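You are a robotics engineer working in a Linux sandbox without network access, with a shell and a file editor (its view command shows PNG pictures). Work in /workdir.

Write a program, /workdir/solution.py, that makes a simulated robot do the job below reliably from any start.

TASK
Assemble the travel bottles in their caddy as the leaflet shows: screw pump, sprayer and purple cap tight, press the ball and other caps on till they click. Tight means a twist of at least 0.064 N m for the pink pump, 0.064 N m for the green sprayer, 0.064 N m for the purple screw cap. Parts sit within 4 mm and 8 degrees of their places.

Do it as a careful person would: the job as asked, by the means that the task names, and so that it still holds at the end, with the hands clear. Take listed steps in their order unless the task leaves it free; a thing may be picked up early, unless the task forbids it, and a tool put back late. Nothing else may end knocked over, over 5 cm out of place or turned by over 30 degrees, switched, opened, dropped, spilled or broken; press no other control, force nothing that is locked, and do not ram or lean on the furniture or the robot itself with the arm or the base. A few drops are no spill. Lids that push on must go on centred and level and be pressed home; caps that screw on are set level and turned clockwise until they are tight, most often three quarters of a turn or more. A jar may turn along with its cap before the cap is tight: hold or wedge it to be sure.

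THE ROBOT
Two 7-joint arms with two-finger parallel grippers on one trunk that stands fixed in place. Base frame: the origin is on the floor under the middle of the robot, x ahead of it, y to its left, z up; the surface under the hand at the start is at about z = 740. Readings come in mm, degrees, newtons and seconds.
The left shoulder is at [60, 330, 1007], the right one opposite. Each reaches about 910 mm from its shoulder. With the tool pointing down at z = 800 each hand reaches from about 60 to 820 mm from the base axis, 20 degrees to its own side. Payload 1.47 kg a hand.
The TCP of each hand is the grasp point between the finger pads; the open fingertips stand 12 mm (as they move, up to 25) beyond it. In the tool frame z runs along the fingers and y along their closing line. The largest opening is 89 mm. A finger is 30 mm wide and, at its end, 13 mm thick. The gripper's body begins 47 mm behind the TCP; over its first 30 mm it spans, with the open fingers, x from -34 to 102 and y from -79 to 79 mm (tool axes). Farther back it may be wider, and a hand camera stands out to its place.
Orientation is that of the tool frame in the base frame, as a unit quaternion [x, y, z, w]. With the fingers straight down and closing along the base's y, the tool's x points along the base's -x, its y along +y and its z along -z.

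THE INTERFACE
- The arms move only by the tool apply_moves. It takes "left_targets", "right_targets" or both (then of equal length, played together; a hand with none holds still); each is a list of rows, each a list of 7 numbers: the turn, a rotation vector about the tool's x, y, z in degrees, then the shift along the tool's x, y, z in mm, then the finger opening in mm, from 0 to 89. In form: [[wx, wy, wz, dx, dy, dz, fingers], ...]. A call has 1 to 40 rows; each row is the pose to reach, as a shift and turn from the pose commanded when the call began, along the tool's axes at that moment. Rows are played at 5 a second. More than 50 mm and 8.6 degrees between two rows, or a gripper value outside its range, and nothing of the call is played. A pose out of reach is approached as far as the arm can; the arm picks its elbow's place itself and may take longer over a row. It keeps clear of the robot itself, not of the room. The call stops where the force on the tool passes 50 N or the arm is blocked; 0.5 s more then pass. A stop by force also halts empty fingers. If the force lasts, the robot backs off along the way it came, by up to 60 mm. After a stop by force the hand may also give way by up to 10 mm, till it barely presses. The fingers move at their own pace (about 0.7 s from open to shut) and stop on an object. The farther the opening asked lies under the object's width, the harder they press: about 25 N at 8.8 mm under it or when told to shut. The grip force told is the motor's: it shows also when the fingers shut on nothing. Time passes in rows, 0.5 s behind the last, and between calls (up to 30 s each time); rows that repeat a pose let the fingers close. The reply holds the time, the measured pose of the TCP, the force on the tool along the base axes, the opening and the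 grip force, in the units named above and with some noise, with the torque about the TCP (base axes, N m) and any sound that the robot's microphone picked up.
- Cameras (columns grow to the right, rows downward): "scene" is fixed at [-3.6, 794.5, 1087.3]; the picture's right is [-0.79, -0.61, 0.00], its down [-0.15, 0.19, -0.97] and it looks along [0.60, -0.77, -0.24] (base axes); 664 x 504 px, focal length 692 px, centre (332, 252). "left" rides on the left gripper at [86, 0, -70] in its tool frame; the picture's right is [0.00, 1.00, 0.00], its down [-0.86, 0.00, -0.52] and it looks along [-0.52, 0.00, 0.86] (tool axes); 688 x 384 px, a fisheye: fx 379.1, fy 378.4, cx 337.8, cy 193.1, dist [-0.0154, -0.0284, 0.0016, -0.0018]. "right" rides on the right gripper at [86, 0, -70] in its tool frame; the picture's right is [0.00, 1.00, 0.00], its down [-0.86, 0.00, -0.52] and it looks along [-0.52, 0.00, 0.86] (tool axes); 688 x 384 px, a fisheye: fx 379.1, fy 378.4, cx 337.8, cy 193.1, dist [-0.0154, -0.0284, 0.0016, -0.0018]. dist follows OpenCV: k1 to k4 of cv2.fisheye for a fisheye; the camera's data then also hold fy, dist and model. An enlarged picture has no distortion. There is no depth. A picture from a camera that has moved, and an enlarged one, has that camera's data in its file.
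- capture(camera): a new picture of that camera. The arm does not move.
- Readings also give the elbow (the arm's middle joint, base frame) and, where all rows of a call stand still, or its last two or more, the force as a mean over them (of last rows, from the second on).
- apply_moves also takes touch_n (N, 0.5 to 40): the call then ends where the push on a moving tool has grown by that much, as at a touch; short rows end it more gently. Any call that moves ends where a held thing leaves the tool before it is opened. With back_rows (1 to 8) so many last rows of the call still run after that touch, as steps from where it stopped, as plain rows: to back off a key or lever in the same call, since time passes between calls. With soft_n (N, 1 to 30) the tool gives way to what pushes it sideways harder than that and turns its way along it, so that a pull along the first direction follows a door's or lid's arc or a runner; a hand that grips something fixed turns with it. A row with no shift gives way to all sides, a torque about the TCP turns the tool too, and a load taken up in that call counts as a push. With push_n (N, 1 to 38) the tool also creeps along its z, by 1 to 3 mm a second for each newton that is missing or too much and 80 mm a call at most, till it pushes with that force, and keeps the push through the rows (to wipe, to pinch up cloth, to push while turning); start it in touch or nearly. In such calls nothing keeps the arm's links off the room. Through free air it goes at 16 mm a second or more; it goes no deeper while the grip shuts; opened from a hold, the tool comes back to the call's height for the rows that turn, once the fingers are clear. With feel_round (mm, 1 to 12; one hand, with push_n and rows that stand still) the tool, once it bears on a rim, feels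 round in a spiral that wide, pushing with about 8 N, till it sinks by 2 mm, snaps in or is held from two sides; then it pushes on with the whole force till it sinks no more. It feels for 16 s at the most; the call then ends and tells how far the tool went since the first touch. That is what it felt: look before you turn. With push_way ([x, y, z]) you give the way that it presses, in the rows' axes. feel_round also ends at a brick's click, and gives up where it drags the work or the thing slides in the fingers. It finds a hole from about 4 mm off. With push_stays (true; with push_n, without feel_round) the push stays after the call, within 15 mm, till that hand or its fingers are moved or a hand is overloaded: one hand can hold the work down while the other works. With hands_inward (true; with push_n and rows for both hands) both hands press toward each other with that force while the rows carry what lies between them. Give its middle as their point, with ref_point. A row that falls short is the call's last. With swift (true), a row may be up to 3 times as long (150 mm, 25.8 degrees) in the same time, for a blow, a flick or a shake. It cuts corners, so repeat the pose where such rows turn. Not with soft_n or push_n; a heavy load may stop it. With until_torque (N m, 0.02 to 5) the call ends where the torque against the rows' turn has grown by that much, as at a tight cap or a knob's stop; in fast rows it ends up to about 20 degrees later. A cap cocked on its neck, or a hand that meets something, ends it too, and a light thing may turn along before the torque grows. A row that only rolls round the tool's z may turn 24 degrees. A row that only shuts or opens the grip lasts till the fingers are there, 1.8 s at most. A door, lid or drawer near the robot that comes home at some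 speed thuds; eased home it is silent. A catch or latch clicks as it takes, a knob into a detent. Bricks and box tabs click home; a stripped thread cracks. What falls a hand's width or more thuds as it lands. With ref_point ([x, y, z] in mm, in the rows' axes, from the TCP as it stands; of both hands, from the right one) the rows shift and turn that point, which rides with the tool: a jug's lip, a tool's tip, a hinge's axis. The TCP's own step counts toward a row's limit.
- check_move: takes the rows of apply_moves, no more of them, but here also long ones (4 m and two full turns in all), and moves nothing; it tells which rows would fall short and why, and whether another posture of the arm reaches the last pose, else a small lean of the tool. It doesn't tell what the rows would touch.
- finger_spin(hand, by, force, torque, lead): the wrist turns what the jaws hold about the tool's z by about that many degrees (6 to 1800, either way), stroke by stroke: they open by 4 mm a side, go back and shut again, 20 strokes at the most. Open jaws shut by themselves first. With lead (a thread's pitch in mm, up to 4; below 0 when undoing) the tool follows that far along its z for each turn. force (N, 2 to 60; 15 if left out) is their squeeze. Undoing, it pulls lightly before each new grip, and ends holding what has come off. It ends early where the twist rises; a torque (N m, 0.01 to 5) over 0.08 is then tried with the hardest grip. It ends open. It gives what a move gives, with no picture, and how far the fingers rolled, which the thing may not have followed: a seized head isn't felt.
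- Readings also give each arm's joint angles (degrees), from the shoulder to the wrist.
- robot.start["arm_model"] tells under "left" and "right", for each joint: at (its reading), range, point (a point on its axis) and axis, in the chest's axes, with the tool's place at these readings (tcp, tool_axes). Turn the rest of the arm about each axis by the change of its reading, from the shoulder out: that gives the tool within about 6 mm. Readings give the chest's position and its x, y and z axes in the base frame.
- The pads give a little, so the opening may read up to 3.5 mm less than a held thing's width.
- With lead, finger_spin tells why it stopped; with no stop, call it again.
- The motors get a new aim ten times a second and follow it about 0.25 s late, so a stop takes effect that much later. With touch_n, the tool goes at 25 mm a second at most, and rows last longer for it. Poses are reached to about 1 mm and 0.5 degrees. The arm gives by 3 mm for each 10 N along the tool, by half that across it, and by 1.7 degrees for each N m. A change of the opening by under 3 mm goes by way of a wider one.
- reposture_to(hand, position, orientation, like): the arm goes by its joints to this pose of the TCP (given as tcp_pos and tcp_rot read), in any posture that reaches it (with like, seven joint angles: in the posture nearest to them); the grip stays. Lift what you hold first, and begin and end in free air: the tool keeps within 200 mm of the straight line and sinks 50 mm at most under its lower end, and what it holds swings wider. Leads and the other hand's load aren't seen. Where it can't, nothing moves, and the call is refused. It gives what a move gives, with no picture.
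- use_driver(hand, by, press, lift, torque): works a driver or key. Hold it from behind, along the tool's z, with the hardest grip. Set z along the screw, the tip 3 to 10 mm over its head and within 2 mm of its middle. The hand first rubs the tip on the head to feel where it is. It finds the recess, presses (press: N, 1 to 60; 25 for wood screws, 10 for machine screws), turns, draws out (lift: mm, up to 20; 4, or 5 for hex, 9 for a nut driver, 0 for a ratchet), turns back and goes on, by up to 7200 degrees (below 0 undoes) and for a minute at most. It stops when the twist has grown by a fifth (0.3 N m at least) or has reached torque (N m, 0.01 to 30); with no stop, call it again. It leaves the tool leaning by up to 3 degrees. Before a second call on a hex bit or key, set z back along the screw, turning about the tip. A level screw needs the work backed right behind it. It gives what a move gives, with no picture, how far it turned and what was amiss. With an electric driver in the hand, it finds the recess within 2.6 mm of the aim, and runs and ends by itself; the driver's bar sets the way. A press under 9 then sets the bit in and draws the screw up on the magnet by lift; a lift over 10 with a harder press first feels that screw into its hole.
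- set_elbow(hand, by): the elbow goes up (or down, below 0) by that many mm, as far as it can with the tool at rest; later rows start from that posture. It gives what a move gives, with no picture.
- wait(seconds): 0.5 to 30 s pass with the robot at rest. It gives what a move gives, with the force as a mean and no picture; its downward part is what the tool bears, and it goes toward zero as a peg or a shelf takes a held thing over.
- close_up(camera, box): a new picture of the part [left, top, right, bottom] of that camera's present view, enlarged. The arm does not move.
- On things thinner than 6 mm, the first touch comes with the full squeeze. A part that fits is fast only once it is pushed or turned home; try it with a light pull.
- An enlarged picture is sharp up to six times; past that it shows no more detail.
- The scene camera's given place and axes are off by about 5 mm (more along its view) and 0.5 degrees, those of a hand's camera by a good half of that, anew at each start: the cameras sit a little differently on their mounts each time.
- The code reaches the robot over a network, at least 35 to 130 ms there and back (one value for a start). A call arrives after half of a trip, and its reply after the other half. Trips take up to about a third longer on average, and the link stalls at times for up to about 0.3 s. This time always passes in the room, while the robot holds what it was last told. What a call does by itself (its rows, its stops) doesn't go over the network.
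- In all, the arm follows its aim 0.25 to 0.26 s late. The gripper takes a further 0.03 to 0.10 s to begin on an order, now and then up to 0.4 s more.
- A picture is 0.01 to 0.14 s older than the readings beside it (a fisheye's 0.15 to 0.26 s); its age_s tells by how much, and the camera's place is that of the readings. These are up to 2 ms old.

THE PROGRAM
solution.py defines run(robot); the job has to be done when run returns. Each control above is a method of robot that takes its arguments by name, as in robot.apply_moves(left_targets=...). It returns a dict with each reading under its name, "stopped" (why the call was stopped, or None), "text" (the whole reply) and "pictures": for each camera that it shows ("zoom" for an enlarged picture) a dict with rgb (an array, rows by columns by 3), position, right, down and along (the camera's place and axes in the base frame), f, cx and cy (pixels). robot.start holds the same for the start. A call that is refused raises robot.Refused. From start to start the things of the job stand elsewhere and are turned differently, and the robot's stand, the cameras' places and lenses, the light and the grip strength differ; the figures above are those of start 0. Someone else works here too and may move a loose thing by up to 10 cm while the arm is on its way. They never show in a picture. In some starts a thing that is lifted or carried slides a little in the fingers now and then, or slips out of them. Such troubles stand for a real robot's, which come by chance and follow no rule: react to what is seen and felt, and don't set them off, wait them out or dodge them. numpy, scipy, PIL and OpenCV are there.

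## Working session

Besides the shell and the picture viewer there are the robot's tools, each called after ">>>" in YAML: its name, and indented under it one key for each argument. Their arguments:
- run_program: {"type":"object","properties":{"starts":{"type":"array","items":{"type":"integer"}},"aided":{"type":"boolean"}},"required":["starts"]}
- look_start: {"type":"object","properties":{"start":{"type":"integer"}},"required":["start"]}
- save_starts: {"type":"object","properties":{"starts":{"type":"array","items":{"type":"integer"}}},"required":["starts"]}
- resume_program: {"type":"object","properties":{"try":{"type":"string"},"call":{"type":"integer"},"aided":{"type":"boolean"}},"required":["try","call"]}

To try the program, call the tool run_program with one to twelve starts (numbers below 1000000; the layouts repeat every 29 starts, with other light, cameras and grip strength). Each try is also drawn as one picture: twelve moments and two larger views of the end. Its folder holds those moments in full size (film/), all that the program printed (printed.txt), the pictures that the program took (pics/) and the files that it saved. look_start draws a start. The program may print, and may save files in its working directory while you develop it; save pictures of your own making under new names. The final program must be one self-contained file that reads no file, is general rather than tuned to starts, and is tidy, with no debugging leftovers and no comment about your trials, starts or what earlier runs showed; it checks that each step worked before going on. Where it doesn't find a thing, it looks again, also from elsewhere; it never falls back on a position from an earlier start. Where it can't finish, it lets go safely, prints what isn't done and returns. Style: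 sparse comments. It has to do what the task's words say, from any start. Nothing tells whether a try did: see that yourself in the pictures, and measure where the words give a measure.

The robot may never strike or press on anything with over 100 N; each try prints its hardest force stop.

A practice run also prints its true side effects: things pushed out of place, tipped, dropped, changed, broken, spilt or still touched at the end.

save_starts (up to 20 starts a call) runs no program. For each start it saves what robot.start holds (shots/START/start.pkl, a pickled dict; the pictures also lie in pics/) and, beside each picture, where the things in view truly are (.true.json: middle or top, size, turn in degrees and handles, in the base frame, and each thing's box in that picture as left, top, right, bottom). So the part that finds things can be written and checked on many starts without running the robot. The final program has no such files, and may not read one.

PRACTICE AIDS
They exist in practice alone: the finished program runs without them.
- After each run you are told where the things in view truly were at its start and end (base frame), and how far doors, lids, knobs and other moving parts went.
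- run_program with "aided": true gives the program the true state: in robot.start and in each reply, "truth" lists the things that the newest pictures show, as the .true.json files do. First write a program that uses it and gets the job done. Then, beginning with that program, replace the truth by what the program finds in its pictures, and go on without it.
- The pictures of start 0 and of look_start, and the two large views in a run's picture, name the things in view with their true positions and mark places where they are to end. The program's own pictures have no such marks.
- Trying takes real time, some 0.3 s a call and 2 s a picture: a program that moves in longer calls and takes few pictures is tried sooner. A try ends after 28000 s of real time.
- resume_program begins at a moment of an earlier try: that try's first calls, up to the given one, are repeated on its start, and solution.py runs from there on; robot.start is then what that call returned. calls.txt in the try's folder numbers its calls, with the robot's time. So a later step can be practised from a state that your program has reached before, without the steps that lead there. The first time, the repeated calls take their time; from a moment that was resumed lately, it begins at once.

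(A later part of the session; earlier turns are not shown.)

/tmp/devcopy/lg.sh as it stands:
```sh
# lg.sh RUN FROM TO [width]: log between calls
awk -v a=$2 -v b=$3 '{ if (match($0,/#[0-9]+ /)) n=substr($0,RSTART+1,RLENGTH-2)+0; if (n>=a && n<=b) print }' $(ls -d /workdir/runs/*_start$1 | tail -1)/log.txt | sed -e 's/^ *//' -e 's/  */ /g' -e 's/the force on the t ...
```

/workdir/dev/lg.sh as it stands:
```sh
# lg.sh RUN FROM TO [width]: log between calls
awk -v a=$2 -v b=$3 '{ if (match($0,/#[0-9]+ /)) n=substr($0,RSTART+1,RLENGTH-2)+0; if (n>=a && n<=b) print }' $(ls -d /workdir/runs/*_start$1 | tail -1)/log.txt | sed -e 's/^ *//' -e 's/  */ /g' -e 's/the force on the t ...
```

```bash
cd /workdir/dev; bash lg.sh 242 366 394 200; grep "found green sprayer" ../runs/031_start242/log.txt; python3 show.py 3 500 s242 $(bash lg.sh 242 366 386 200 | grep -o "(v[0-9,v]*) green sprayer" | grep -o "[0-9]*" | tr '\n' ' ')
```

```text
#369 l 18 t445 [ 527.1 -103. 868.6] F [ 0.4 -0.6 1.1] Tz -0.03 w 34.6 g 0.0 j [ 21 43 31 78 -21 66 48] 
#370 l 2 t446 [ 526.6 -102.8 834.5] F [ 0.4 -0.2 -0.3] Tz -0.03 w 34.6 g 0.1 j [ 22 45 30 80 -22 62 49] 
> check_loose (v372) green sprayer
fit green sprayer [372] like 0.54 moved [ 1.1 0.8 -0. ] p[ 524.2 -102. 760.2] tilt 88.8 az 174 ERR[ 0.7 -0.7 0. ] truetilt 90
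#373 l 1 t449 [ 526.4 -103.5 806.1] F [0.4 0.5 0.7] Tz -0.03 w 34.6 g 0.1 j [ 23 47 28 81 -23 59 50] 
> close_on left green sprayer [ 525.8 -102.2 777.5] yaw-6/lean1
#374 l 1 {'touch_n': 4.0} t450 [ 524.9 -101.5 776.6] F [-0.4 0.3 0.6] Tz -0.01 w 34.6 g 0.0 j [ 23 49 28 82 -24 56 50] 
#375 l 2 t452 [ 525.3 -101.4 775.6] F [-0.3 -0.1 0.4] Tz 0.03 w 34.6 g 0.1 j [ 23 49 27 82 -24 56 50] 
#376 l 2 t453 [ 525. -102.6 776.6] F [-0.2 -0.6 0.2] Tz -0.02 w 34.6 g 0.2 j [ 23 49 27 82 -24 56 50] 
#377 l 2 t454 [ 526.2 -101.4 776.5] F [0.3 0.1 0.4] Tz -0.03 w 34.6 g 0.0 j [ 23 49 27 82 -24 56 50] 
#378 l 2 t455 [ 526.1 -101.5 776.5] F [-0.8 -0.9 0.8] Tz 0.0 w 34.6 g 0.0 j [ 23 49 27 82 -24 56 50] 
#379 l 2 t456 [ 526.1 -101.5 776.5] F [-0.1 0.1 0.2] Tz -0.04 w 34.6 g 0.0 j [ 23 49 27 82 -24 56 50] 
#380 l 1 t457 [ 525. -101.3 776.7] F [-0.5 0.2 0. ] Tz -0.01 w 24.4 g 27.9 j [ 23 49 27 82 -24 56 50] 
#381 l 1 t458 [ 525.6 -102.1 782.9] F [-0.2 -0.7 -0.1] Tz -0.03 w 24.4 g 27.9 j [ 23 49 28 81 -24 57 49] 
> way_out left [-0. -0. 25.]
= way_out (([ 525.5 -102.1 795.8],yaw-6/lean1),([ 525.5 -102.1 808.3],yaw-6/lean1)) cpu 0.1
#382 l 2 {'touch_n': 2.5} t460 [ 525.2 -100.9 808. ] F [ 0.5 0.2 -0.1] Tz 0.01 w 24.4 g 27.8 j [ 21 47 30 81 -24 60 50] 
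= take left cpu 0.2
> put_down left green sprayer
> bring left green sprayer 25.00
#383 ELBOW left [271.9, 204.9, 1178.5] [ 25 45 24 82 -19 58 47] []
#385 ELBOW left [256.2, 195.6, 1181.5] [ 31 44 15 82 -11 57 43] []
> route left [324.7 -28.8 807.2] yaw-90/lean0
#386 l 4 t464 [ 524.6 -101.1 988.9] F [0.7 0. 1.5] Tz 0.05 w 24.4 g 27.6 j [32 36 16 64 -9 82 41] ['heard: thud']
#387 REPOSTURE left t467 [ 430.3 130.6 1039.8] [-79 28 120 116 -24 79 21] [129.7, 431.4, 1277.8] []
#389 l 9 t469 [396.4 23.1 821.9] F [ 0.3 -0.2 -0.4] Tz -0.02 w 24.4 g 27.4 j [-26 31 71 128 -40 49 -13] 
#390 l 9 t472 [323.1 -29.4 806.7] F [0.3 0.3 0. ] Tz 0.0 w 24.4 g 28.1 j [-16 32 71 130 -43 47 -6] 
> check_load left v392
fit green sprayer [392] like 0.53 moved [-0.8 -0. -0.1] p[322.6 -29. 789.9] tilt 90.0 az 90 ERR[-0.4 -0.5 -2.1] truetilt 98
fit green sprayer [392] like 0.53 moved [-0.8 0. -1.2] p[322.6 -28.9 789.9] tilt 90.3 az 90 ERR[-0.4 -0.4 -2.1] truetilt 98
= bring v392 cpu 0.8
#393 l 1 {'touch_n': 3.0} t475 [324.5 -29.7 780.6] F [-1.3 -0.1 -0.3] Tz -0.02 w 24.4 g 27.9 j [-11 34 65 130 -47 44 -3] 
#394 l 14 {'push_n': 2.5} t478 [324.4 -29.8 777.7] F [-0.5 0.3 3.4] Tz 0.0 w 24.4 g 27.7 j [-10 35 64 130 -47 44 -3] 
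> release left green sprayer
     found green sprayer p[ 522.5 -103.3  759.4] tilt 90.1 az 173 ERR[-1.1 -0.2 -1.6] truetilt 90
     found green sprayer p[440.9 271.9 813.2] tilt 0.0 az 0 ERR[-0.1 -0.1 -2.3] truetilt 0
     found green sprayer p[441.  272.  813.2] tilt 0.0 az 0 ERR[ 0.  -0.  -2.3] truetilt 0
     found green sprayer p[441.1 271.9 813.2] tilt 0.0 az 0 ERR[ 0.1 -0.1 -2.3] truetilt 0
```

View /workdir/dev/v.png

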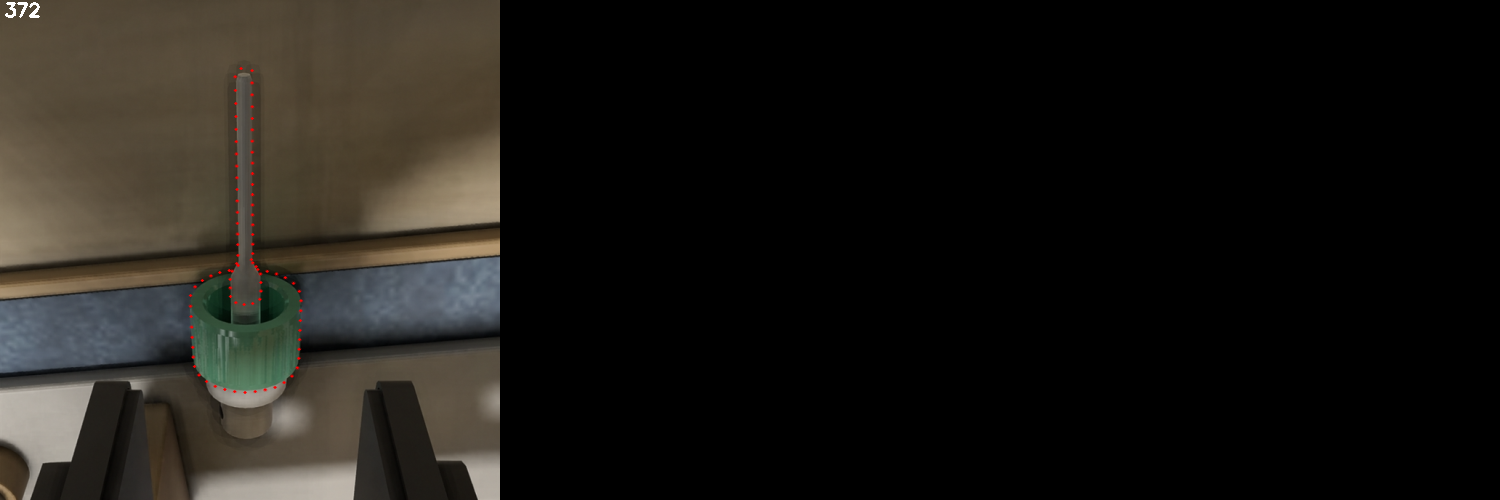

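```bash
cd /workdir/dev; g(){ echo "== $1"; bash lg.sh $1 $2 $3 175 | grep -v "^> \|^= \|fit caddy" | tail -${4:-6}; }; g 235 402 408; g 236 251 257; g 243 219 225; g 243 328 334;  g 243 555 561; g 247 273 279
```

```text
== 235
fit green sprayer [406] like 0.34 moved [-1.1 0.1 -0.2] p[367. -65.6 894.6] tilt 0.3 az 83 ERR[-1.1 -1.6 1.1] truetilt 5
fit green sprayer [406] like 0.41 moved [-1.4 -0.1 0.4] p[366.7 -64.6 893.5] tilt 0.5 az 83 ERR[-1.3 -0.6 0. ] truetilt 5
fit green bottle [381, 385, 406] like 0.76 moved [-0. -0. 0.] p[367.7 -62.1 751.5] tilt 0.0 az 0 ERR[-1.3 -0.1 -0.5] truetilt 0
#407 l 1 t513 [365.2 -77.9 917. ] F [0.4 1.3 0. ] Tz -0.01 w 24.9 g 27.8 j [ 48 36 22 78 -29 100 -25] 
#408 l 2 {'touch_n': 3.0} t514 [365. -78.8 900.5] F [ 0.2 -1. -0.1] Tz 0.0 w 24.9 g 27.8 j [ 48 37 22 79 -29 98 -24] ["stopped in row 1 (left hand): the force on the tool chan
!! TROUBLE the green sprayer met something on its way down
== 236
fit pink pump [255] like 0.22 moved [ 0. 0.1 -0.3] p[501.6 55.7 895.6] tilt 0.1 az -152 ERR[ 0.6 -0.3 0.1] truetilt 4
fit pink pump [255] like 0.22 moved [0.5 0.3 1. ] p[500.9 55.3 895.3] tilt 1.1 az -152 ERR[-0.2 -0.7 -0.2] truetilt 4
fit pink bottle [236, 240, 255] like 0.74 moved [ 0.2 0. -0. ] p[500.5 55.1 751.7] tilt 0.0 az 0 ERR[-0.5 -1.9 -0.3] truetilt 0
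#256 l 1 t300 [516.8 64.1 914.7] F [ 0.5 0. -0.8] Tz 0.04 w 24.7 g 20.4 j [16 33 4 82 23 90 43] 
#257 l 2 {'touch_n': 3.0} t301 [517.4 63.7 897.3] F [-0.2 -0.6 1.2] Tz -0.03 w 24.7 g 20.9 j [16 34 4 84 23 88 42] ["stopped in row 1 (left hand): the force on the tool change
!! TROUBLE the pink pump met something on its way down
== 243
fit green sprayer [223] like 0.12 moved [-0. -0. 0.1] p[555.4 162.6 895.8] tilt 0.2 az -139 ERR[0.4 1.7 0.3] truetilt 4
fit green sprayer [223] like 0.28 moved [ 0.7 -1.4 -0.5] p[556.7 161.6 895.9] tilt 0.6 az -139 ERR[1.8 0.6 0.4] truetilt 4
fit green bottle [205, 209, 223] like 0.73 moved [-0.1 -0.2 -0. ] p[555.9 160.6 751.9] tilt 0.0 az 0 ERR[-1.1 -1.4 -0.1] truetilt 0
#224 l 1 t283 [570.1 172.5 915.1] F [ 1.1 0.7 -0.1] Tz 0.0 w 25.0 g 28.0 j [-22 40 40 82 4 86 56] 
#225 l 2 {'touch_n': 3.0} t284 [570.7 172. 898.2] F [-0.5 0.6 1.1] Tz 0.03 w 25.0 g 28.3 j [-22 41 39 83 4 84 55] ["stopped in row 1 (left hand): the force on the tool changed
!! TROUBLE the green sprayer met something on its way down
== 243
fit green sprayer [332] like 0.13 moved [-0. -0. 0.] p[556.1 161.9 895.3] tilt 0.1 az -139 ERR[1.1 1.9 0.8] truetilt 3
fit green sprayer [332] like 0.25 moved [ 0.9 -1.2 -0.2] p[557.2 160.7 895.1] tilt 1.1 az -139 ERR[2.3 0.8 0.6] truetilt 3
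fit green bottle [309, 313, 332] like 0.72 moved [ 0. -0. -0.] p[556.3 160.6 751.9] tilt 0.0 az -0 ERR[-0.7 -1.4 -0.1] truetilt 0
#333 l 1 t448 [568.8 171.3 917.5] F [-0.2 0.8 0. ] Tz 0.02 w 24.8 g 28.2 j [-30 45 53 81 -4 87 61] 
#334 l 2 {'touch_n': 3.0} t450 [568.9 171. 901.2] F [0.3 0.2 1.5] Tz 0.0 w 24.8 g 27.9 j [-29 46 52 83 -5 85 61] ["stopped in row 1 (left hand): the force on the tool changed 
!! TROUBLE the green sprayer met something on its way down
== 243
fit pink pump [559] like 0.13 moved [ 0. -0.1 0.3] p[619.9 166.9 896.4] tilt 0.4 az -121 ERR[1. 1.9 0.9] truetilt 3
fit pink pump [559] like 0.28 moved [ 1.7 -0.4 0.8] p[619.1 162.2 889.5] tilt 1.2 az -121 ERR[ 0.2 -2.8 -6. ] truetilt 3
fit pink bottle [541, 545, 559] like 0.74 moved [-0.1 -0.1 -0. ] p[619.9 166.5 751.9] tilt 0.0 az 0 ERR[-1.1 -1.5 -0.1] truetilt 0
#560 l 1 t750 [628.3 181. 917. ] F [ 0.8 0.4 -0.4] Tz 0.01 w 24.7 g 27.8 j [-7 40 14 74 22 84 59] 
#561 l 2 {'touch_n': 3.0} t752 [628.6 180.3 899.7] F [-0.7 -0.3 1.3] Tz 0.02 w 24.7 g 27.9 j [-7 41 14 75 23 83 58] ["stopped in row 1 (left hand): the force on the tool chang
!! TROUBLE the pink pump met something on its way down
== 247
fit pink pump [276] like 0.23 moved [ 0.3 0.3 -0. ] p[555.9 66.2 893.2] tilt 1.8 az -37 ERR[1. 0.1 0.7] truetilt 3
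fit pink bottle [255, 259, 276] like 0.65 moved [ 0.3 -0.1 0. ] p[555.8 63.6 751.1] tilt 0.0 az 0 ERR[ 0.8 -1.4 -0.9] truetilt 0
#277 r 1 t334 [541.6 74.9 915.2] F [-0.4 0.2 -0.6] Tz 0.0 w 25.0 g 27.5 j [ 98 54 -60 90 -12 56 -84] 
#278 r 2 t335 [541.9 73.6 914. ] F [ 0.4 -0.2 0.2] Tz -0.03 w 25.0 g 28.1 j [ 98 54 -60 90 -12 56 -84] 
#279 r 2 {'touch_n': 3.0} t337 [543.3 73.2 899.8] F [ 0. -0.4 1.5] Tz -0.04 w 25.0 g 28.1 j [ 98 56 -60 90 -11 54 -83] ["stopped in row 1 (right hand): the force on the tool c
!! TROUBLE the pink pump met something on its way down
```

```bash
cd /workdir/dev; g(){ echo "== $1"; bash lg.sh $1 $2 $3 175 | grep -v "^> \|^= \|fit caddy" | tail -${4:-6}; }; g 237 185 198 12; g 237 600 650 60 | grep -v "^#[0-9]* . [12] t" | head -24; g 245 183 190 5;  g 247 500 507 5; g 246 640 655 6
```

```text
== 237
#188 r 11 t233 [ 503.8 -283.7 829.9] F [-1. -0.2 -0.4] Tz 0.01 w 12.8 g 0.0 j [ 109 -8 -101 156 24 -8 64] 
fit pink pump [190] like 0.66 moved [-2.6 0.1 -0. ] p[ 532.7 -251.6 761.3] tilt 94.6 az 94 ERR[-0.9 -1.1 -0.3] truetilt 94
#191 r 1 t235 [ 510.2 -284.5 804.9] F [-0.7 -0.8 -0.3] Tz 0.01 w 12.8 g 0.0 j [ 134 -14 -125 155 23 -14 62] 
#192 r 1 {'touch_n': 4.0} t237 [ 523.9 -281.5 780.4] F [0.2 0. 0.1] Tz -0.02 w 12.8 g 0.1 j [ 146 -20 -137 150 28 -17 58] 
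#193 r 1 t238 [ 523. -281.9 780.9] F [0.4 0.3 1.4] Tz 0.03 w 2.8 g 24.5 j [ 146 -20 -136 150 28 -17 58] 
#194 r 1 t239 [ 520.7 -281.9 785.9] F [ 0. -0.1 -0.1] Tz 0.0 w 2.8 g 25.0 j [ 144 -19 -135 151 28 -16 58] 
#195 r 2 {'touch_n': 2.5} t240 [ 507.9 -284.3 809. ] F [-0.2 0.3 0.4] Tz 0.0 w 2.8 g 24.4 j [ 130 -13 -122 155 24 -13 62] 
#196 check ['right hand would fall short: row 9, 10, 11, 12, 13, 14, 15, 16, 17 (row 9: joint 1 at its end (1 is at the shoulder); short by 18.0 mm and 3.0 degrees; another po
#197 check ['right hand would fall short: row 10, 11, 12, 13, 14, 15, 16, 17 (row 10: joint 1 at its end (1 is at the shoulder); short by 23.0 mm and 4.0 degrees; another post
#198 check ['right hand would fall short: row 8, 9, 10, 11, 12, 13, 14, 15, 16, 17 (row 8: joint 1 at its end (1 is at the shoulder); short by 16.0 mm and 2.0 degrees; another
!! TROUBLE the pink pump cannot be put in place as it is held
== 237
#604 r 16 {'push_n': 4.0} t773 [ 468.7 -147.4 860.9] F [-0.4 -0.3 5. ] Tz 0.05 w 15.3 g 28.2 j [ 31 4 -7 131 1 44 -1] 
#608 r 16 {'push_n': 4.0} t780 [ 474.4 -147.2 860.3] F [-1.1 -1.3 4.9] Tz -0.01 w 15.3 g 27.9 j [ 31 5 -7 130 1 45 -1] 
#614 r 16 {'push_n': 4.0} t788 [ 473.3 -141.7 860.7] F [-0.1 -0.1 3.7] Tz -0.01 w 15.3 g 27.5 j [ 31 5 -7 130 1 45 0] 
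#621 r 16 {'push_n': 4.0} t798 [ 468.1 -145.3 860.6] F [-0.5 0.1 3. ] Tz -0.01 w 15.3 g 28.3 j [ 31 4 -7 131 1 45 -1] 
#628 r 16 {'push_n': 4.0} t807 [ 472.1 -148.5 860.7] F [ 0.2 -0.4 3.8] Tz 0.01 w 15.3 g 27.9 j [ 31 5 -7 130 1 45 -1] 
#635 r 16 {'push_n': 4.0} t817 [ 474.2 -142.9 860.7] F [-0.7 -0.1 4.4] Tz -0.04 w 15.3 g 27.9 j [ 31 5 -6 129 1 45 -1] 
#642 r 16 {'push_n': 4.0} t826 [ 468.4 -143.1 859.9] F [ 0.3 -0.6 -0.1] Tz 0.0 w 15.3 g 27.6 j [ 31 5 -6 130 1 45 0] 
#648 r 16 {'push_n': 4.0} t835 [ 470.6 -148.8 860.6] F [-0.8 -0.9 4.9] Tz 0.0 w 15.3 g 28.3 j [ 30 4 -6 131 1 44 -1] 
!! TROUBLE the roller ball did not go in
== 245
#186 r 14 t215 [439.8 -4.1 832.6] F [-0.3 -1.2 0. ] Tz 0.02 w 34.6 g 0.1 j [-104 -23 127 132 91 60 -135] 
fit pink pump [188] like 0.66 moved [ 0.9 -0.7 -0. ] p[439.5 19.4 761.5] tilt 94.3 az -86 ERR[ 1.2 -2.2 -0.1] truetilt 94
#189 r 1 t217 [441.1 -3.4 804.7] F [ 0. 0.2 -0.1] Tz -0.01 w 34.6 g 0.1 j [-106 -29 129 131 95 64 -139] 
#190 r 1 {'touch_n': 4.0} t218 [441.8 -3.4 787. ] F [0.3 0.9 0. ] Tz 0.0 w 34.6 g 0.0 j [-108 -31 132 130 97 64 -141] ["stopped in row 1 (right hand): the force on the tool ch
!! TROUBLE something is in the way to the pink pump
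== 247
#503 l 4 t634 [379.1 -76.7 832.9] F [-1.2 -0.1 0.2] Tz 0.0 w 34.8 g 0.0 j [ 14 15 30 134 99 29 -139] 
fit green sprayer [505] like 0.72 moved [ 0.2 0.5 -0. ] p[ 378.9 -101.8 764. ] tilt 106.0 az 90 ERR[-1.1 -0. -0.2] truetilt 106
#506 l 1 t636 [376.9 -78.4 803.1] F [-0.3 -0.3 0.5] Tz -0.02 w 34.8 g 0.0 j [ 15 21 30 133 104 28 -147] 
#507 l 1 {'touch_n': 4.0} t638 [379.3 -74.7 775. ] F [-0.5 0.6 0.5] Tz 0.02 w 34.8 g 0.1 j [ 16 26 28 131 107 28 -153] ["stopped in row 1 (left hand): the force on the tool ch
!! TROUBLE something is in the way to the green sprayer
== 246
#645 l 6 t822 [533.3 160. 953.6] F [ 0. 0.4 -0.8] Tz 0.02 w 34.8 g 0.0 j [-16 10 31 109 11 65 9] 
#649 l 6 t825 [505.2 98.1 954.3] F [0.7 0.5 0.4] Tz 0.0 w 34.8 g 0.1 j [ 0 10 36 109 -23 67 22] 
fit green bottle [647, 651] like 0.58 moved [-0.3 -0.1 0. ] p[518. 128.6 751.2] tilt 0.0 az 0 ERR[-0. -0.4 -0.8] truetilt 0
#653 l 7 t828 [357. 198.4 839.1] F [ 0.3 0.9 -0.2] Tz 0.04 w 34.8 g 0.1 j [ -4 -17 30 156 13 40 5] 
fit green cap [655] like 0.00 moved [0. 0. 0.] p[357.5 197.4 747.3] tilt 0.0 az 2 ERR[-98.5 -9.6 -0.7] truetilt 0
!! TROUBLE the green cap is not where it was
```

```bash
cd /workdir/dev; ls; wc -l p*.py; cat build.py; cat ed.py; cat lg.sh
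```

```text
__pycache__
bak
build.py
cat.py
collect.py
cover.py
crops.py
devwrap.py
dl.py
e.py
ed.py
elb.py
ends.pkl
errs.py
ex.py
fake.py
fk.py
ins.py
lg.sh
lib0.py
m_left_0.png
m_left_16.png
m_left_24.png
m_left_8.png
m_right_0.png
m_right_16.png
m_right_24.png
m_right_8.png
m_scene_0.png
m_scene_12.png
m_scene_18.png
m_scene_24.png
m_scene_6.png
mont.py
ok.py
p1_arm.py
p2_shapes.py
p3_view.py
p4_things.py
p5_scene.py
p6_plan.py
p7_job.py
pa.sh
pa0.txt
pa1.txt
plan_all.py
rect.py
refind.py
show.py
t1.py
t2.py
t3.py
t4.py
t5.py
t6.py
t7.py
t8.py
t9.py
t_ball.py
t_cal.py
t_caps.py
t_caps2.py
t_caps3.py
t_col.py
t_col2.py
t_ends.py
t_ends2.py
t_ends3.py
t_flip.py
t_flip2.py
t_hold.py
t_lie.py
t_lie2.py
t_lie3.py
topmap.py
truth.py
v.png
v1.png
x_ball.py
x_caps.py
x_drop.py
x_survey.py
  299 p1_arm.py
  135 p2_shapes.py
  218 p3_view.py
  109 p4_things.py
  333 p5_scene.py
  136 p6_plan.py
  659 p7_job.py
   58 plan_all.py
 1947 total
import sys,glob
s=''.join(open(f).read() for f in sorted(glob.glob('/workdir/dev/p[1-9]_*.py')))
if 'final' not in sys.argv:
    for a in sys.argv[1:]: s+='\n'+open(f'/workdir/dev/{a}.py').read()
    s+=open('/workdir/dev/devwrap.py').read()
compile(s,'solution.py','exec'); open('/workdir/solution.py','w').write(s); print(len(s.split('\n')),'lines')
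def sub(f,a,b,n=1):
    s=open(f).read(); assert s.count(a)>=1,(f,a); open(f,'w').write(s.replace(a,b) if n==0 else s.replace(a,b,n))
def block(f,a,b,new):
    s=open(f).read(); i=s.index(a); j=s.index(b,i+1) if b else len(s); open(f,'w').write(s[:i]+new+s[j:])
P1,P2,P3,P4,P5,P6,P7='p1_arm.py p2_shapes.py p3_view.py p4_things.py p5_scene.py p6_plan.py p7_job.py'.split()
# lg.sh RUN FROM TO [width]: log between calls
awk -v a=$2 -v b=$3 '{ if (match($0,/#[0-9]+ /)) n=substr($0,RSTART+1,RLENGTH-2)+0; if (n>=a && n<=b) print }' $(ls -d /workdir/runs/*_start$1 | tail -1)/log.txt | sed -e 's/^ *//' -e 's/  */ /g' -e 's/the force on the tool changed by as much as was asked; the commanded pose is now the pose measured/touch/' | cut -c1-${4:-200}
```

```bash
cd /workdir/dev; cat p1_arm.py
```

```text
"""Assembles the travel bottle set: bottles into the caddy, pump, sprayer, ball, screw cap, press caps."""
import collections
import copy
import functools
import itertools

import cv2
import numpy as np
from scipy import ndimage
from scipy.optimize import least_squares
from scipy.spatial import ConvexHull
from scipy.spatial.transform import Rotation

UP = np.array([0.0, 0.0, 1.0])
DOWN_TOOL = np.diag([-1.0, 1.0, -1.0])
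LENS = np.array([86.0, 0.0, -70.0])
ARM_REACH = 636.0
TABLE = 740.0

# log(red / green) and log(blue / green), with white at zero
CHROMA = {'white': (0.0, 0.0), 'felt': (-0.11, 0.14), 'wood': (0.10, -0.16), 'pink': (0.44, 0.17),
          'green': (-0.42, -0.15), 'purple': (0.16, 0.40), 'lilac': (0.11, 0.26)}
LAYERS = [*CHROMA, 'dark', 'light']
CUPS = {'pink': -59.5, 'green': 0.0, 'purple': 59.5}
HOLDER = (-75.5, 0.0, 11.0)
SLANTS = (0, 180, *(side * slant for slant in (20, 35, 45, 55, 70, 80, 90, 100, 110, 135, 160) for side in (1, -1)))
# hand poses of a survey: x and y from the board's middle, z, the camera's bearing, the lean
SURVEY = ((40, 220, 1030, -135, 0), (120, 150, 1070, 0, 30), (-120, 300, 1030, 0, 30), (-120, 220, 1070, 45, 15),
          (40, 220, 1070, 45, 0))
EASY_JOINTS = [-80.0, 25.0, 120.0, 115.0, -20.0, 80.0, 20.0]
COMFORT, PATIENCE = 8.0, 7
CREEP = np.array([12.0, 0.0, 0.0])  # how far screwing tends to shift the caddy
PRESS, SCREW_PUSH, TIGHT = 16.0, 13.0, 0.10


class Trouble(Exception):
    """A step did not go as planned."""


def unit(v):
    v = np.asarray(v, float)
    return v / np.sqrt((v * v).sum(-1, keepdims=True) + 1e-18)


def cross(a, b):
    return a.take([1, 2, 0], -1) * b.take([2, 0, 1], -1) - a.take([2, 0, 1], -1) * b.take([1, 2, 0], -1)


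def turn(rotvec):
    return Rotation.from_rotvec(rotvec, degrees=True).as_matrix()


def rotvec(matrix):
    return Rotation.from_matrix(matrix).as_rotvec(degrees=True)


def heading(degrees):
    a = np.radians(degrees)
    return np.stack([np.cos(a), np.sin(a), np.zeros_like(a)], -1)


def bearing(v):
    return np.degrees(np.arctan2(v[..., 1], v[..., 0]))


def wrap(degrees):
    return (degrees + 180.0) % 360.0 - 180.0


def angle(a, b):
    return np.degrees(np.arccos(np.clip(np.sum(unit(a) * unit(b), -1), -1, 1)))


def swing(a, b):
    """Rotation vector of the shortest turn from direction a to direction b."""
    return unit(cross(a, b)) * np.asarray(angle(a, b))[..., None]


def alike(axes, R, degrees):
    return np.einsum('...ij,ij->...', axes, R) > 1 + 2 * np.cos(np.radians(degrees))


def attitude(yaw, lean=(0.0, 0.0, 0.0)):
    """Tool axes: pointing down with the camera towards the bearing yaw, then leant by a rotation vector."""
    return turn(lean) @ turn(np.multiply.outer(np.asarray(yaw) - 180.0, UP)) @ DOWN_TOOL


def yaw_and_lean(R):
    lean = swing(-UP, R[..., :, 2])
    return bearing(np.einsum('...ji,...j->...i', turn(lean), R[..., :, 0])), lean


def fingertip(opening):
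    """How far the fingertips stand beyond the TCP; they swing on 55 mm links."""
    return np.sqrt(55.0 ** 2 - (opening / 2 - 9.0) ** 2) - 30.0


class Arm:
    def __init__(self, job, side):
        self.job, self.robot, self.side = job, job.robot, side
        self.sign = 1.0 if side == 'left' else -1.0
        start = self.robot.start
        self.shoulder = np.array(start['chest position']) + start['arm_model'][side]['point'][0]
        self.aim_p, self.aim_R = self.pose()
        self.opening = 89.0
        self.mount, self.cast = np.zeros(6), np.zeros(2)
        self.first_view = View(self, start['pictures'][side])
        self.part = self.load = None

    def reading(self, name):
        return self.job.reply[f'{self.side}_{name}']

    def pose(self):
        return np.array(self.reading('tcp_pos')), Rotation.from_quat(self.reading('tcp_rot')).as_matrix()

    def outward(self, p):
        return bearing(np.asarray(p) - self.shoulder)

    def stretch(self, p, R):
        """Distance from the shoulder to the wrist for a tool pose."""
        z = R[..., :, 2]
        d = p - 247.0 * z - self.shoulder
        along = np.sum(d * z, -1)
        across = np.linalg.norm(d - along[..., None] * z, axis=-1)
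        return np.hypot(across - 76.0, along)

    def wrist(self, p, R, near=0.0):
        """The camera's bearing from the outward direction; the last joint ends at about half a turn."""
        return near + wrap(yaw_and_lean(R)[0] - self.outward(p) - near)

    def wrist_now(self):
        return self.wrist(self.aim_p, self.aim_R, self.sign * self.reading('joint angles')[6])

    def cramped(self):
        return max(map(abs, self.reading('joint angles')[:5:2])) > 145.0 or self.reading('elbow')[2] < 1100.0

    def tuck(self, lowest=0.0):
        """Raises an elbow that is low or swings towards the wall; returns how many rows are safe from there."""
        _, y, z = self.reading('elbow')
        if z < lowest or y > self.job.scene.wall - 200.0 and z < 1280.0:
            self.job.call('set_elbow', hand=self.side, by=300.0)
        return int(np.clip((self.job.scene.wall - 130.0 - self.reading('elbow')[1]) / 15.0, 4, 39))

    def unwind(self):
        """Rises, and goes by the joints to a posture that leaves them room on all sides."""
        if self.aim_p[2] < 980.0:
            self.go(self.drawn_in(np.array([*self.aim_p[:2], 990.0]), self.aim_R))
        p = np.array([430.0, 130.0 * self.sign, 1040.0])
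        R = attitude(self.outward(p))
        for _ in range(2):
            try:
                reply = self.job.call('reposture_to', hand=self.side, position=p.tolist(), like=EASY_JOINTS,
                                      orientation=Rotation.from_matrix(R).as_quat().tolist())
                self.arrived((p, R), reply)
                return
            except self.robot.Refused:
                self.go(p, R)

    def drawn_in(self, p, R, least=0.0):
        """The point, moved towards the shoulder till it is in easy reach."""
        points = p - np.arange(least, 400.0, 10.0)[:, None] * heading(self.outward(p))
        return points[np.argmax(self.stretch(points, R) < ARM_REACH - 12)]

    def path(self, goals, step=48.0):
        """Poses from the present aim through the goals, never turning through the last joint's stop."""
        p0, R0, w0 = self.aim_p, self.aim_R, self.wrist_now()
        poses = []
        for p1, R1 in goals:
            w1 = self.wrist(p1, R1, w0)
            if abs(w1) > 172 and abs(w1) > abs(w0) + 5:
                w1 = wrap(w1)
            yaw0, yaw1 = self.outward(p0) + w0, self.outward(p1) + w1
            lean0, lean1 = yaw_and_lean(R0)[1], yaw_and_lean(R1)[1]
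            tilt = np.linalg.norm(lean1 - lean0)
            n = int(max(np.linalg.norm(p1 - p0) / step, tilt / 6.0)) + 1
            spare = np.sqrt(max((8.0 * n) ** 2 - tilt ** 2, 0.0)) * (1.0 if tilt < 1 else 0.7)
            roll = np.sign(yaw1 - yaw0) * max(abs(yaw1 - yaw0) - spare, 0.0)
            if abs(roll) > 16:
                rolls = int(abs(roll) / 23.0) + 1
            else:
                n, roll, rolls = n + int(np.ceil(abs(roll) / 4.0)), 0.0, 0
            first = p0[2] >= p1[2] - 20 and abs(w1) < abs(w0) or p0[2] > p1[2] + 20
            if first:
                poses += [(p0, attitude(yaw0 + roll * k / rolls, lean0)) for k in range(1, rolls + 1)]
            a, b = (yaw0 + roll, yaw1) if first else (yaw0, yaw1 - roll)
            for t in np.arange(1, n + 1) / n:
                poses.append((p0 + t * (p1 - p0), attitude(a + t * (b - a), lean0 + t * (lean1 - lean0))))
            if not first:
                poses += [(p1, attitude(b + roll * k / rolls, lean1)) for k in range(1, rolls + 1)]
            p0, R0, w0 = p1, R1, w1
        return poses

    def rows(self, poses):
        rows, last = [], np.zeros(3)
        for p, R in poses:
            short = rotvec(self.aim_R.T @ R)
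            last = min((short, short - 360.0 * unit(short)), key=lambda r: np.linalg.norm(r - last))
            rows.append([*last.tolist(), *(self.aim_R.T @ (p - self.aim_p)).tolist(), float(self.opening)])
        return rows

    def can_follow(self, poses):
        picked = poses[::-(len(poses) // 40 + 1)][::-1]
        try:
            reply = self.robot.check_move(**{f'{self.side}_targets': self.rows(picked)})
        except self.robot.Refused:
            return False
        return 'fall short' not in reply['text']

    def play(self, poses, **options):
        """Runs the poses; returns why they were cut short, or None."""
        for k in range(0, len(poses), 40):
            chunk = poses[k:k + 40]
            reply = self.job.call('apply_moves', **{f'{self.side}_targets': self.rows(chunk)}, **options)
            cut = self.arrived(chunk[-1], reply, 'push_n' in options)
            if cut:
                return cut
        return None

    def arrived(self, goal, reply, pushed=False):
        """Keeps track of the commanded pose, which the rows of the next call start from."""
        p, R = self.pose()
        cut = reply['stopped'] or ('out of reach' if f'{self.side} hand out of reach' in reply['text'] else None)
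        self.aim_p, self.aim_R = goal
        if cut or pushed:
            self.aim_p = p
            if angle(R[:, 0], self.aim_R[:, 0]) > 0.5 or angle(R[:, 2], self.aim_R[:, 2]) > 1.0:
                self.aim_R = R
        elif np.linalg.norm(self.reading('contact_force')) < 2.5:
            miss = p - self.aim_p
            self.aim_p = self.aim_p + np.where(abs(miss) > 3.0, 0.8, 0.2) * miss
            slant = rotvec(R @ self.aim_R.T)
            self.aim_R = turn(slant * (1.0 if np.linalg.norm(slant) > 1.0 else 0.3)) @ self.aim_R
        return cut

    def go(self, p=None, R=None, step=48.0, **options):
        goal = (self.aim_p if p is None else np.asarray(p, float), self.aim_R if R is None else R)
        return self.play(self.path([goal], step), **options)

    def steer(self, p, R=None, **options):
        """Like go, but reckoned from where the tool really is."""
        now_p, now_R = self.pose()
        return self.go(self.aim_p + p - now_p, None if R is None else R @ now_R.T @ self.aim_R, **options)

    def trim(self, p, tolerance):
        for _ in range(5):
            miss = p - self.pose()[0]
            size = np.linalg.norm(miss * [1, 1, 0.5])
            if size < tolerance:
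                return
            self.play([(self.aim_p + miss * (0.9 if size > 1.5 else 0.5), self.aim_R)] * 2)

    def rolled(self, degrees, step):
        count = int(np.ceil(abs(degrees) / step))
        return [(self.aim_p, self.aim_R @ turn(degrees * k / count * UP)) for k in range(1, count + 1)]

    def push(self, force, rows, **options):
        """Creeps straight down with that force."""
        return self.play([(self.aim_p, self.aim_R)] * min(int(rows), 40), push_n=force,
                         push_way=(-self.aim_R[2]).tolist(), **options)

    def grip(self, opening):
        self.opening = opening
        self.play([(self.aim_p, self.aim_R)])
        return self.reading('width')

    def grips(self, part):
        return -4.0 < self.reading('width') - 2 * part.radius < 2.5

    def check_grip(self):
        if not self.grips(self.load):
            raise Trouble(f'the {self.part.name} has slipped')

    def held(self):
        p, R = self.pose()
        return self.load.at(p + R @ self.load.p, R @ self.load.R)

    def hold(self, part):
        """Notes how a part lies in the hand; the pads centre it."""
        p, R = self.pose()
        axis = unit(R.T @ part.axis * [1, 0, 1])
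        middle = np.mean(part.grip)
        self.load = part.at(R.T @ (part.point(middle * UP) - p) * [1, 0, 1] - axis * middle, upright(axis))

    def points(self):
        if self.load is None:
            return hand_points(max(round(self.opening), 10))
        return np.concatenate([hand_points(self.load.spread), self.load.point(self.load.skin)])

    def look(self, points=None):
        """A picture from the hand camera, enlarged to the points if there are any."""
        self.job.call('wait', seconds=0.5)
        if points is None:
            return View(self, self.job.call('capture', camera=self.side)['pictures'][self.side])
        (p, R), first = self.pose(), self.first_view
        pixels, size = first.project(first.p + (points - p) @ R @ first.R.T), first.rgb.shape[1::-1]
        low = np.clip(pixels.min(0) - 30, 0, np.subtract(size, 60))
        high = np.clip(pixels.max(0) + 30, low + 60, size)
        reply = self.job.call('close_up', camera=self.side, box=[int(v) for v in (*low, *high)])
        return View(self, reply['pictures']['zoom'])
```

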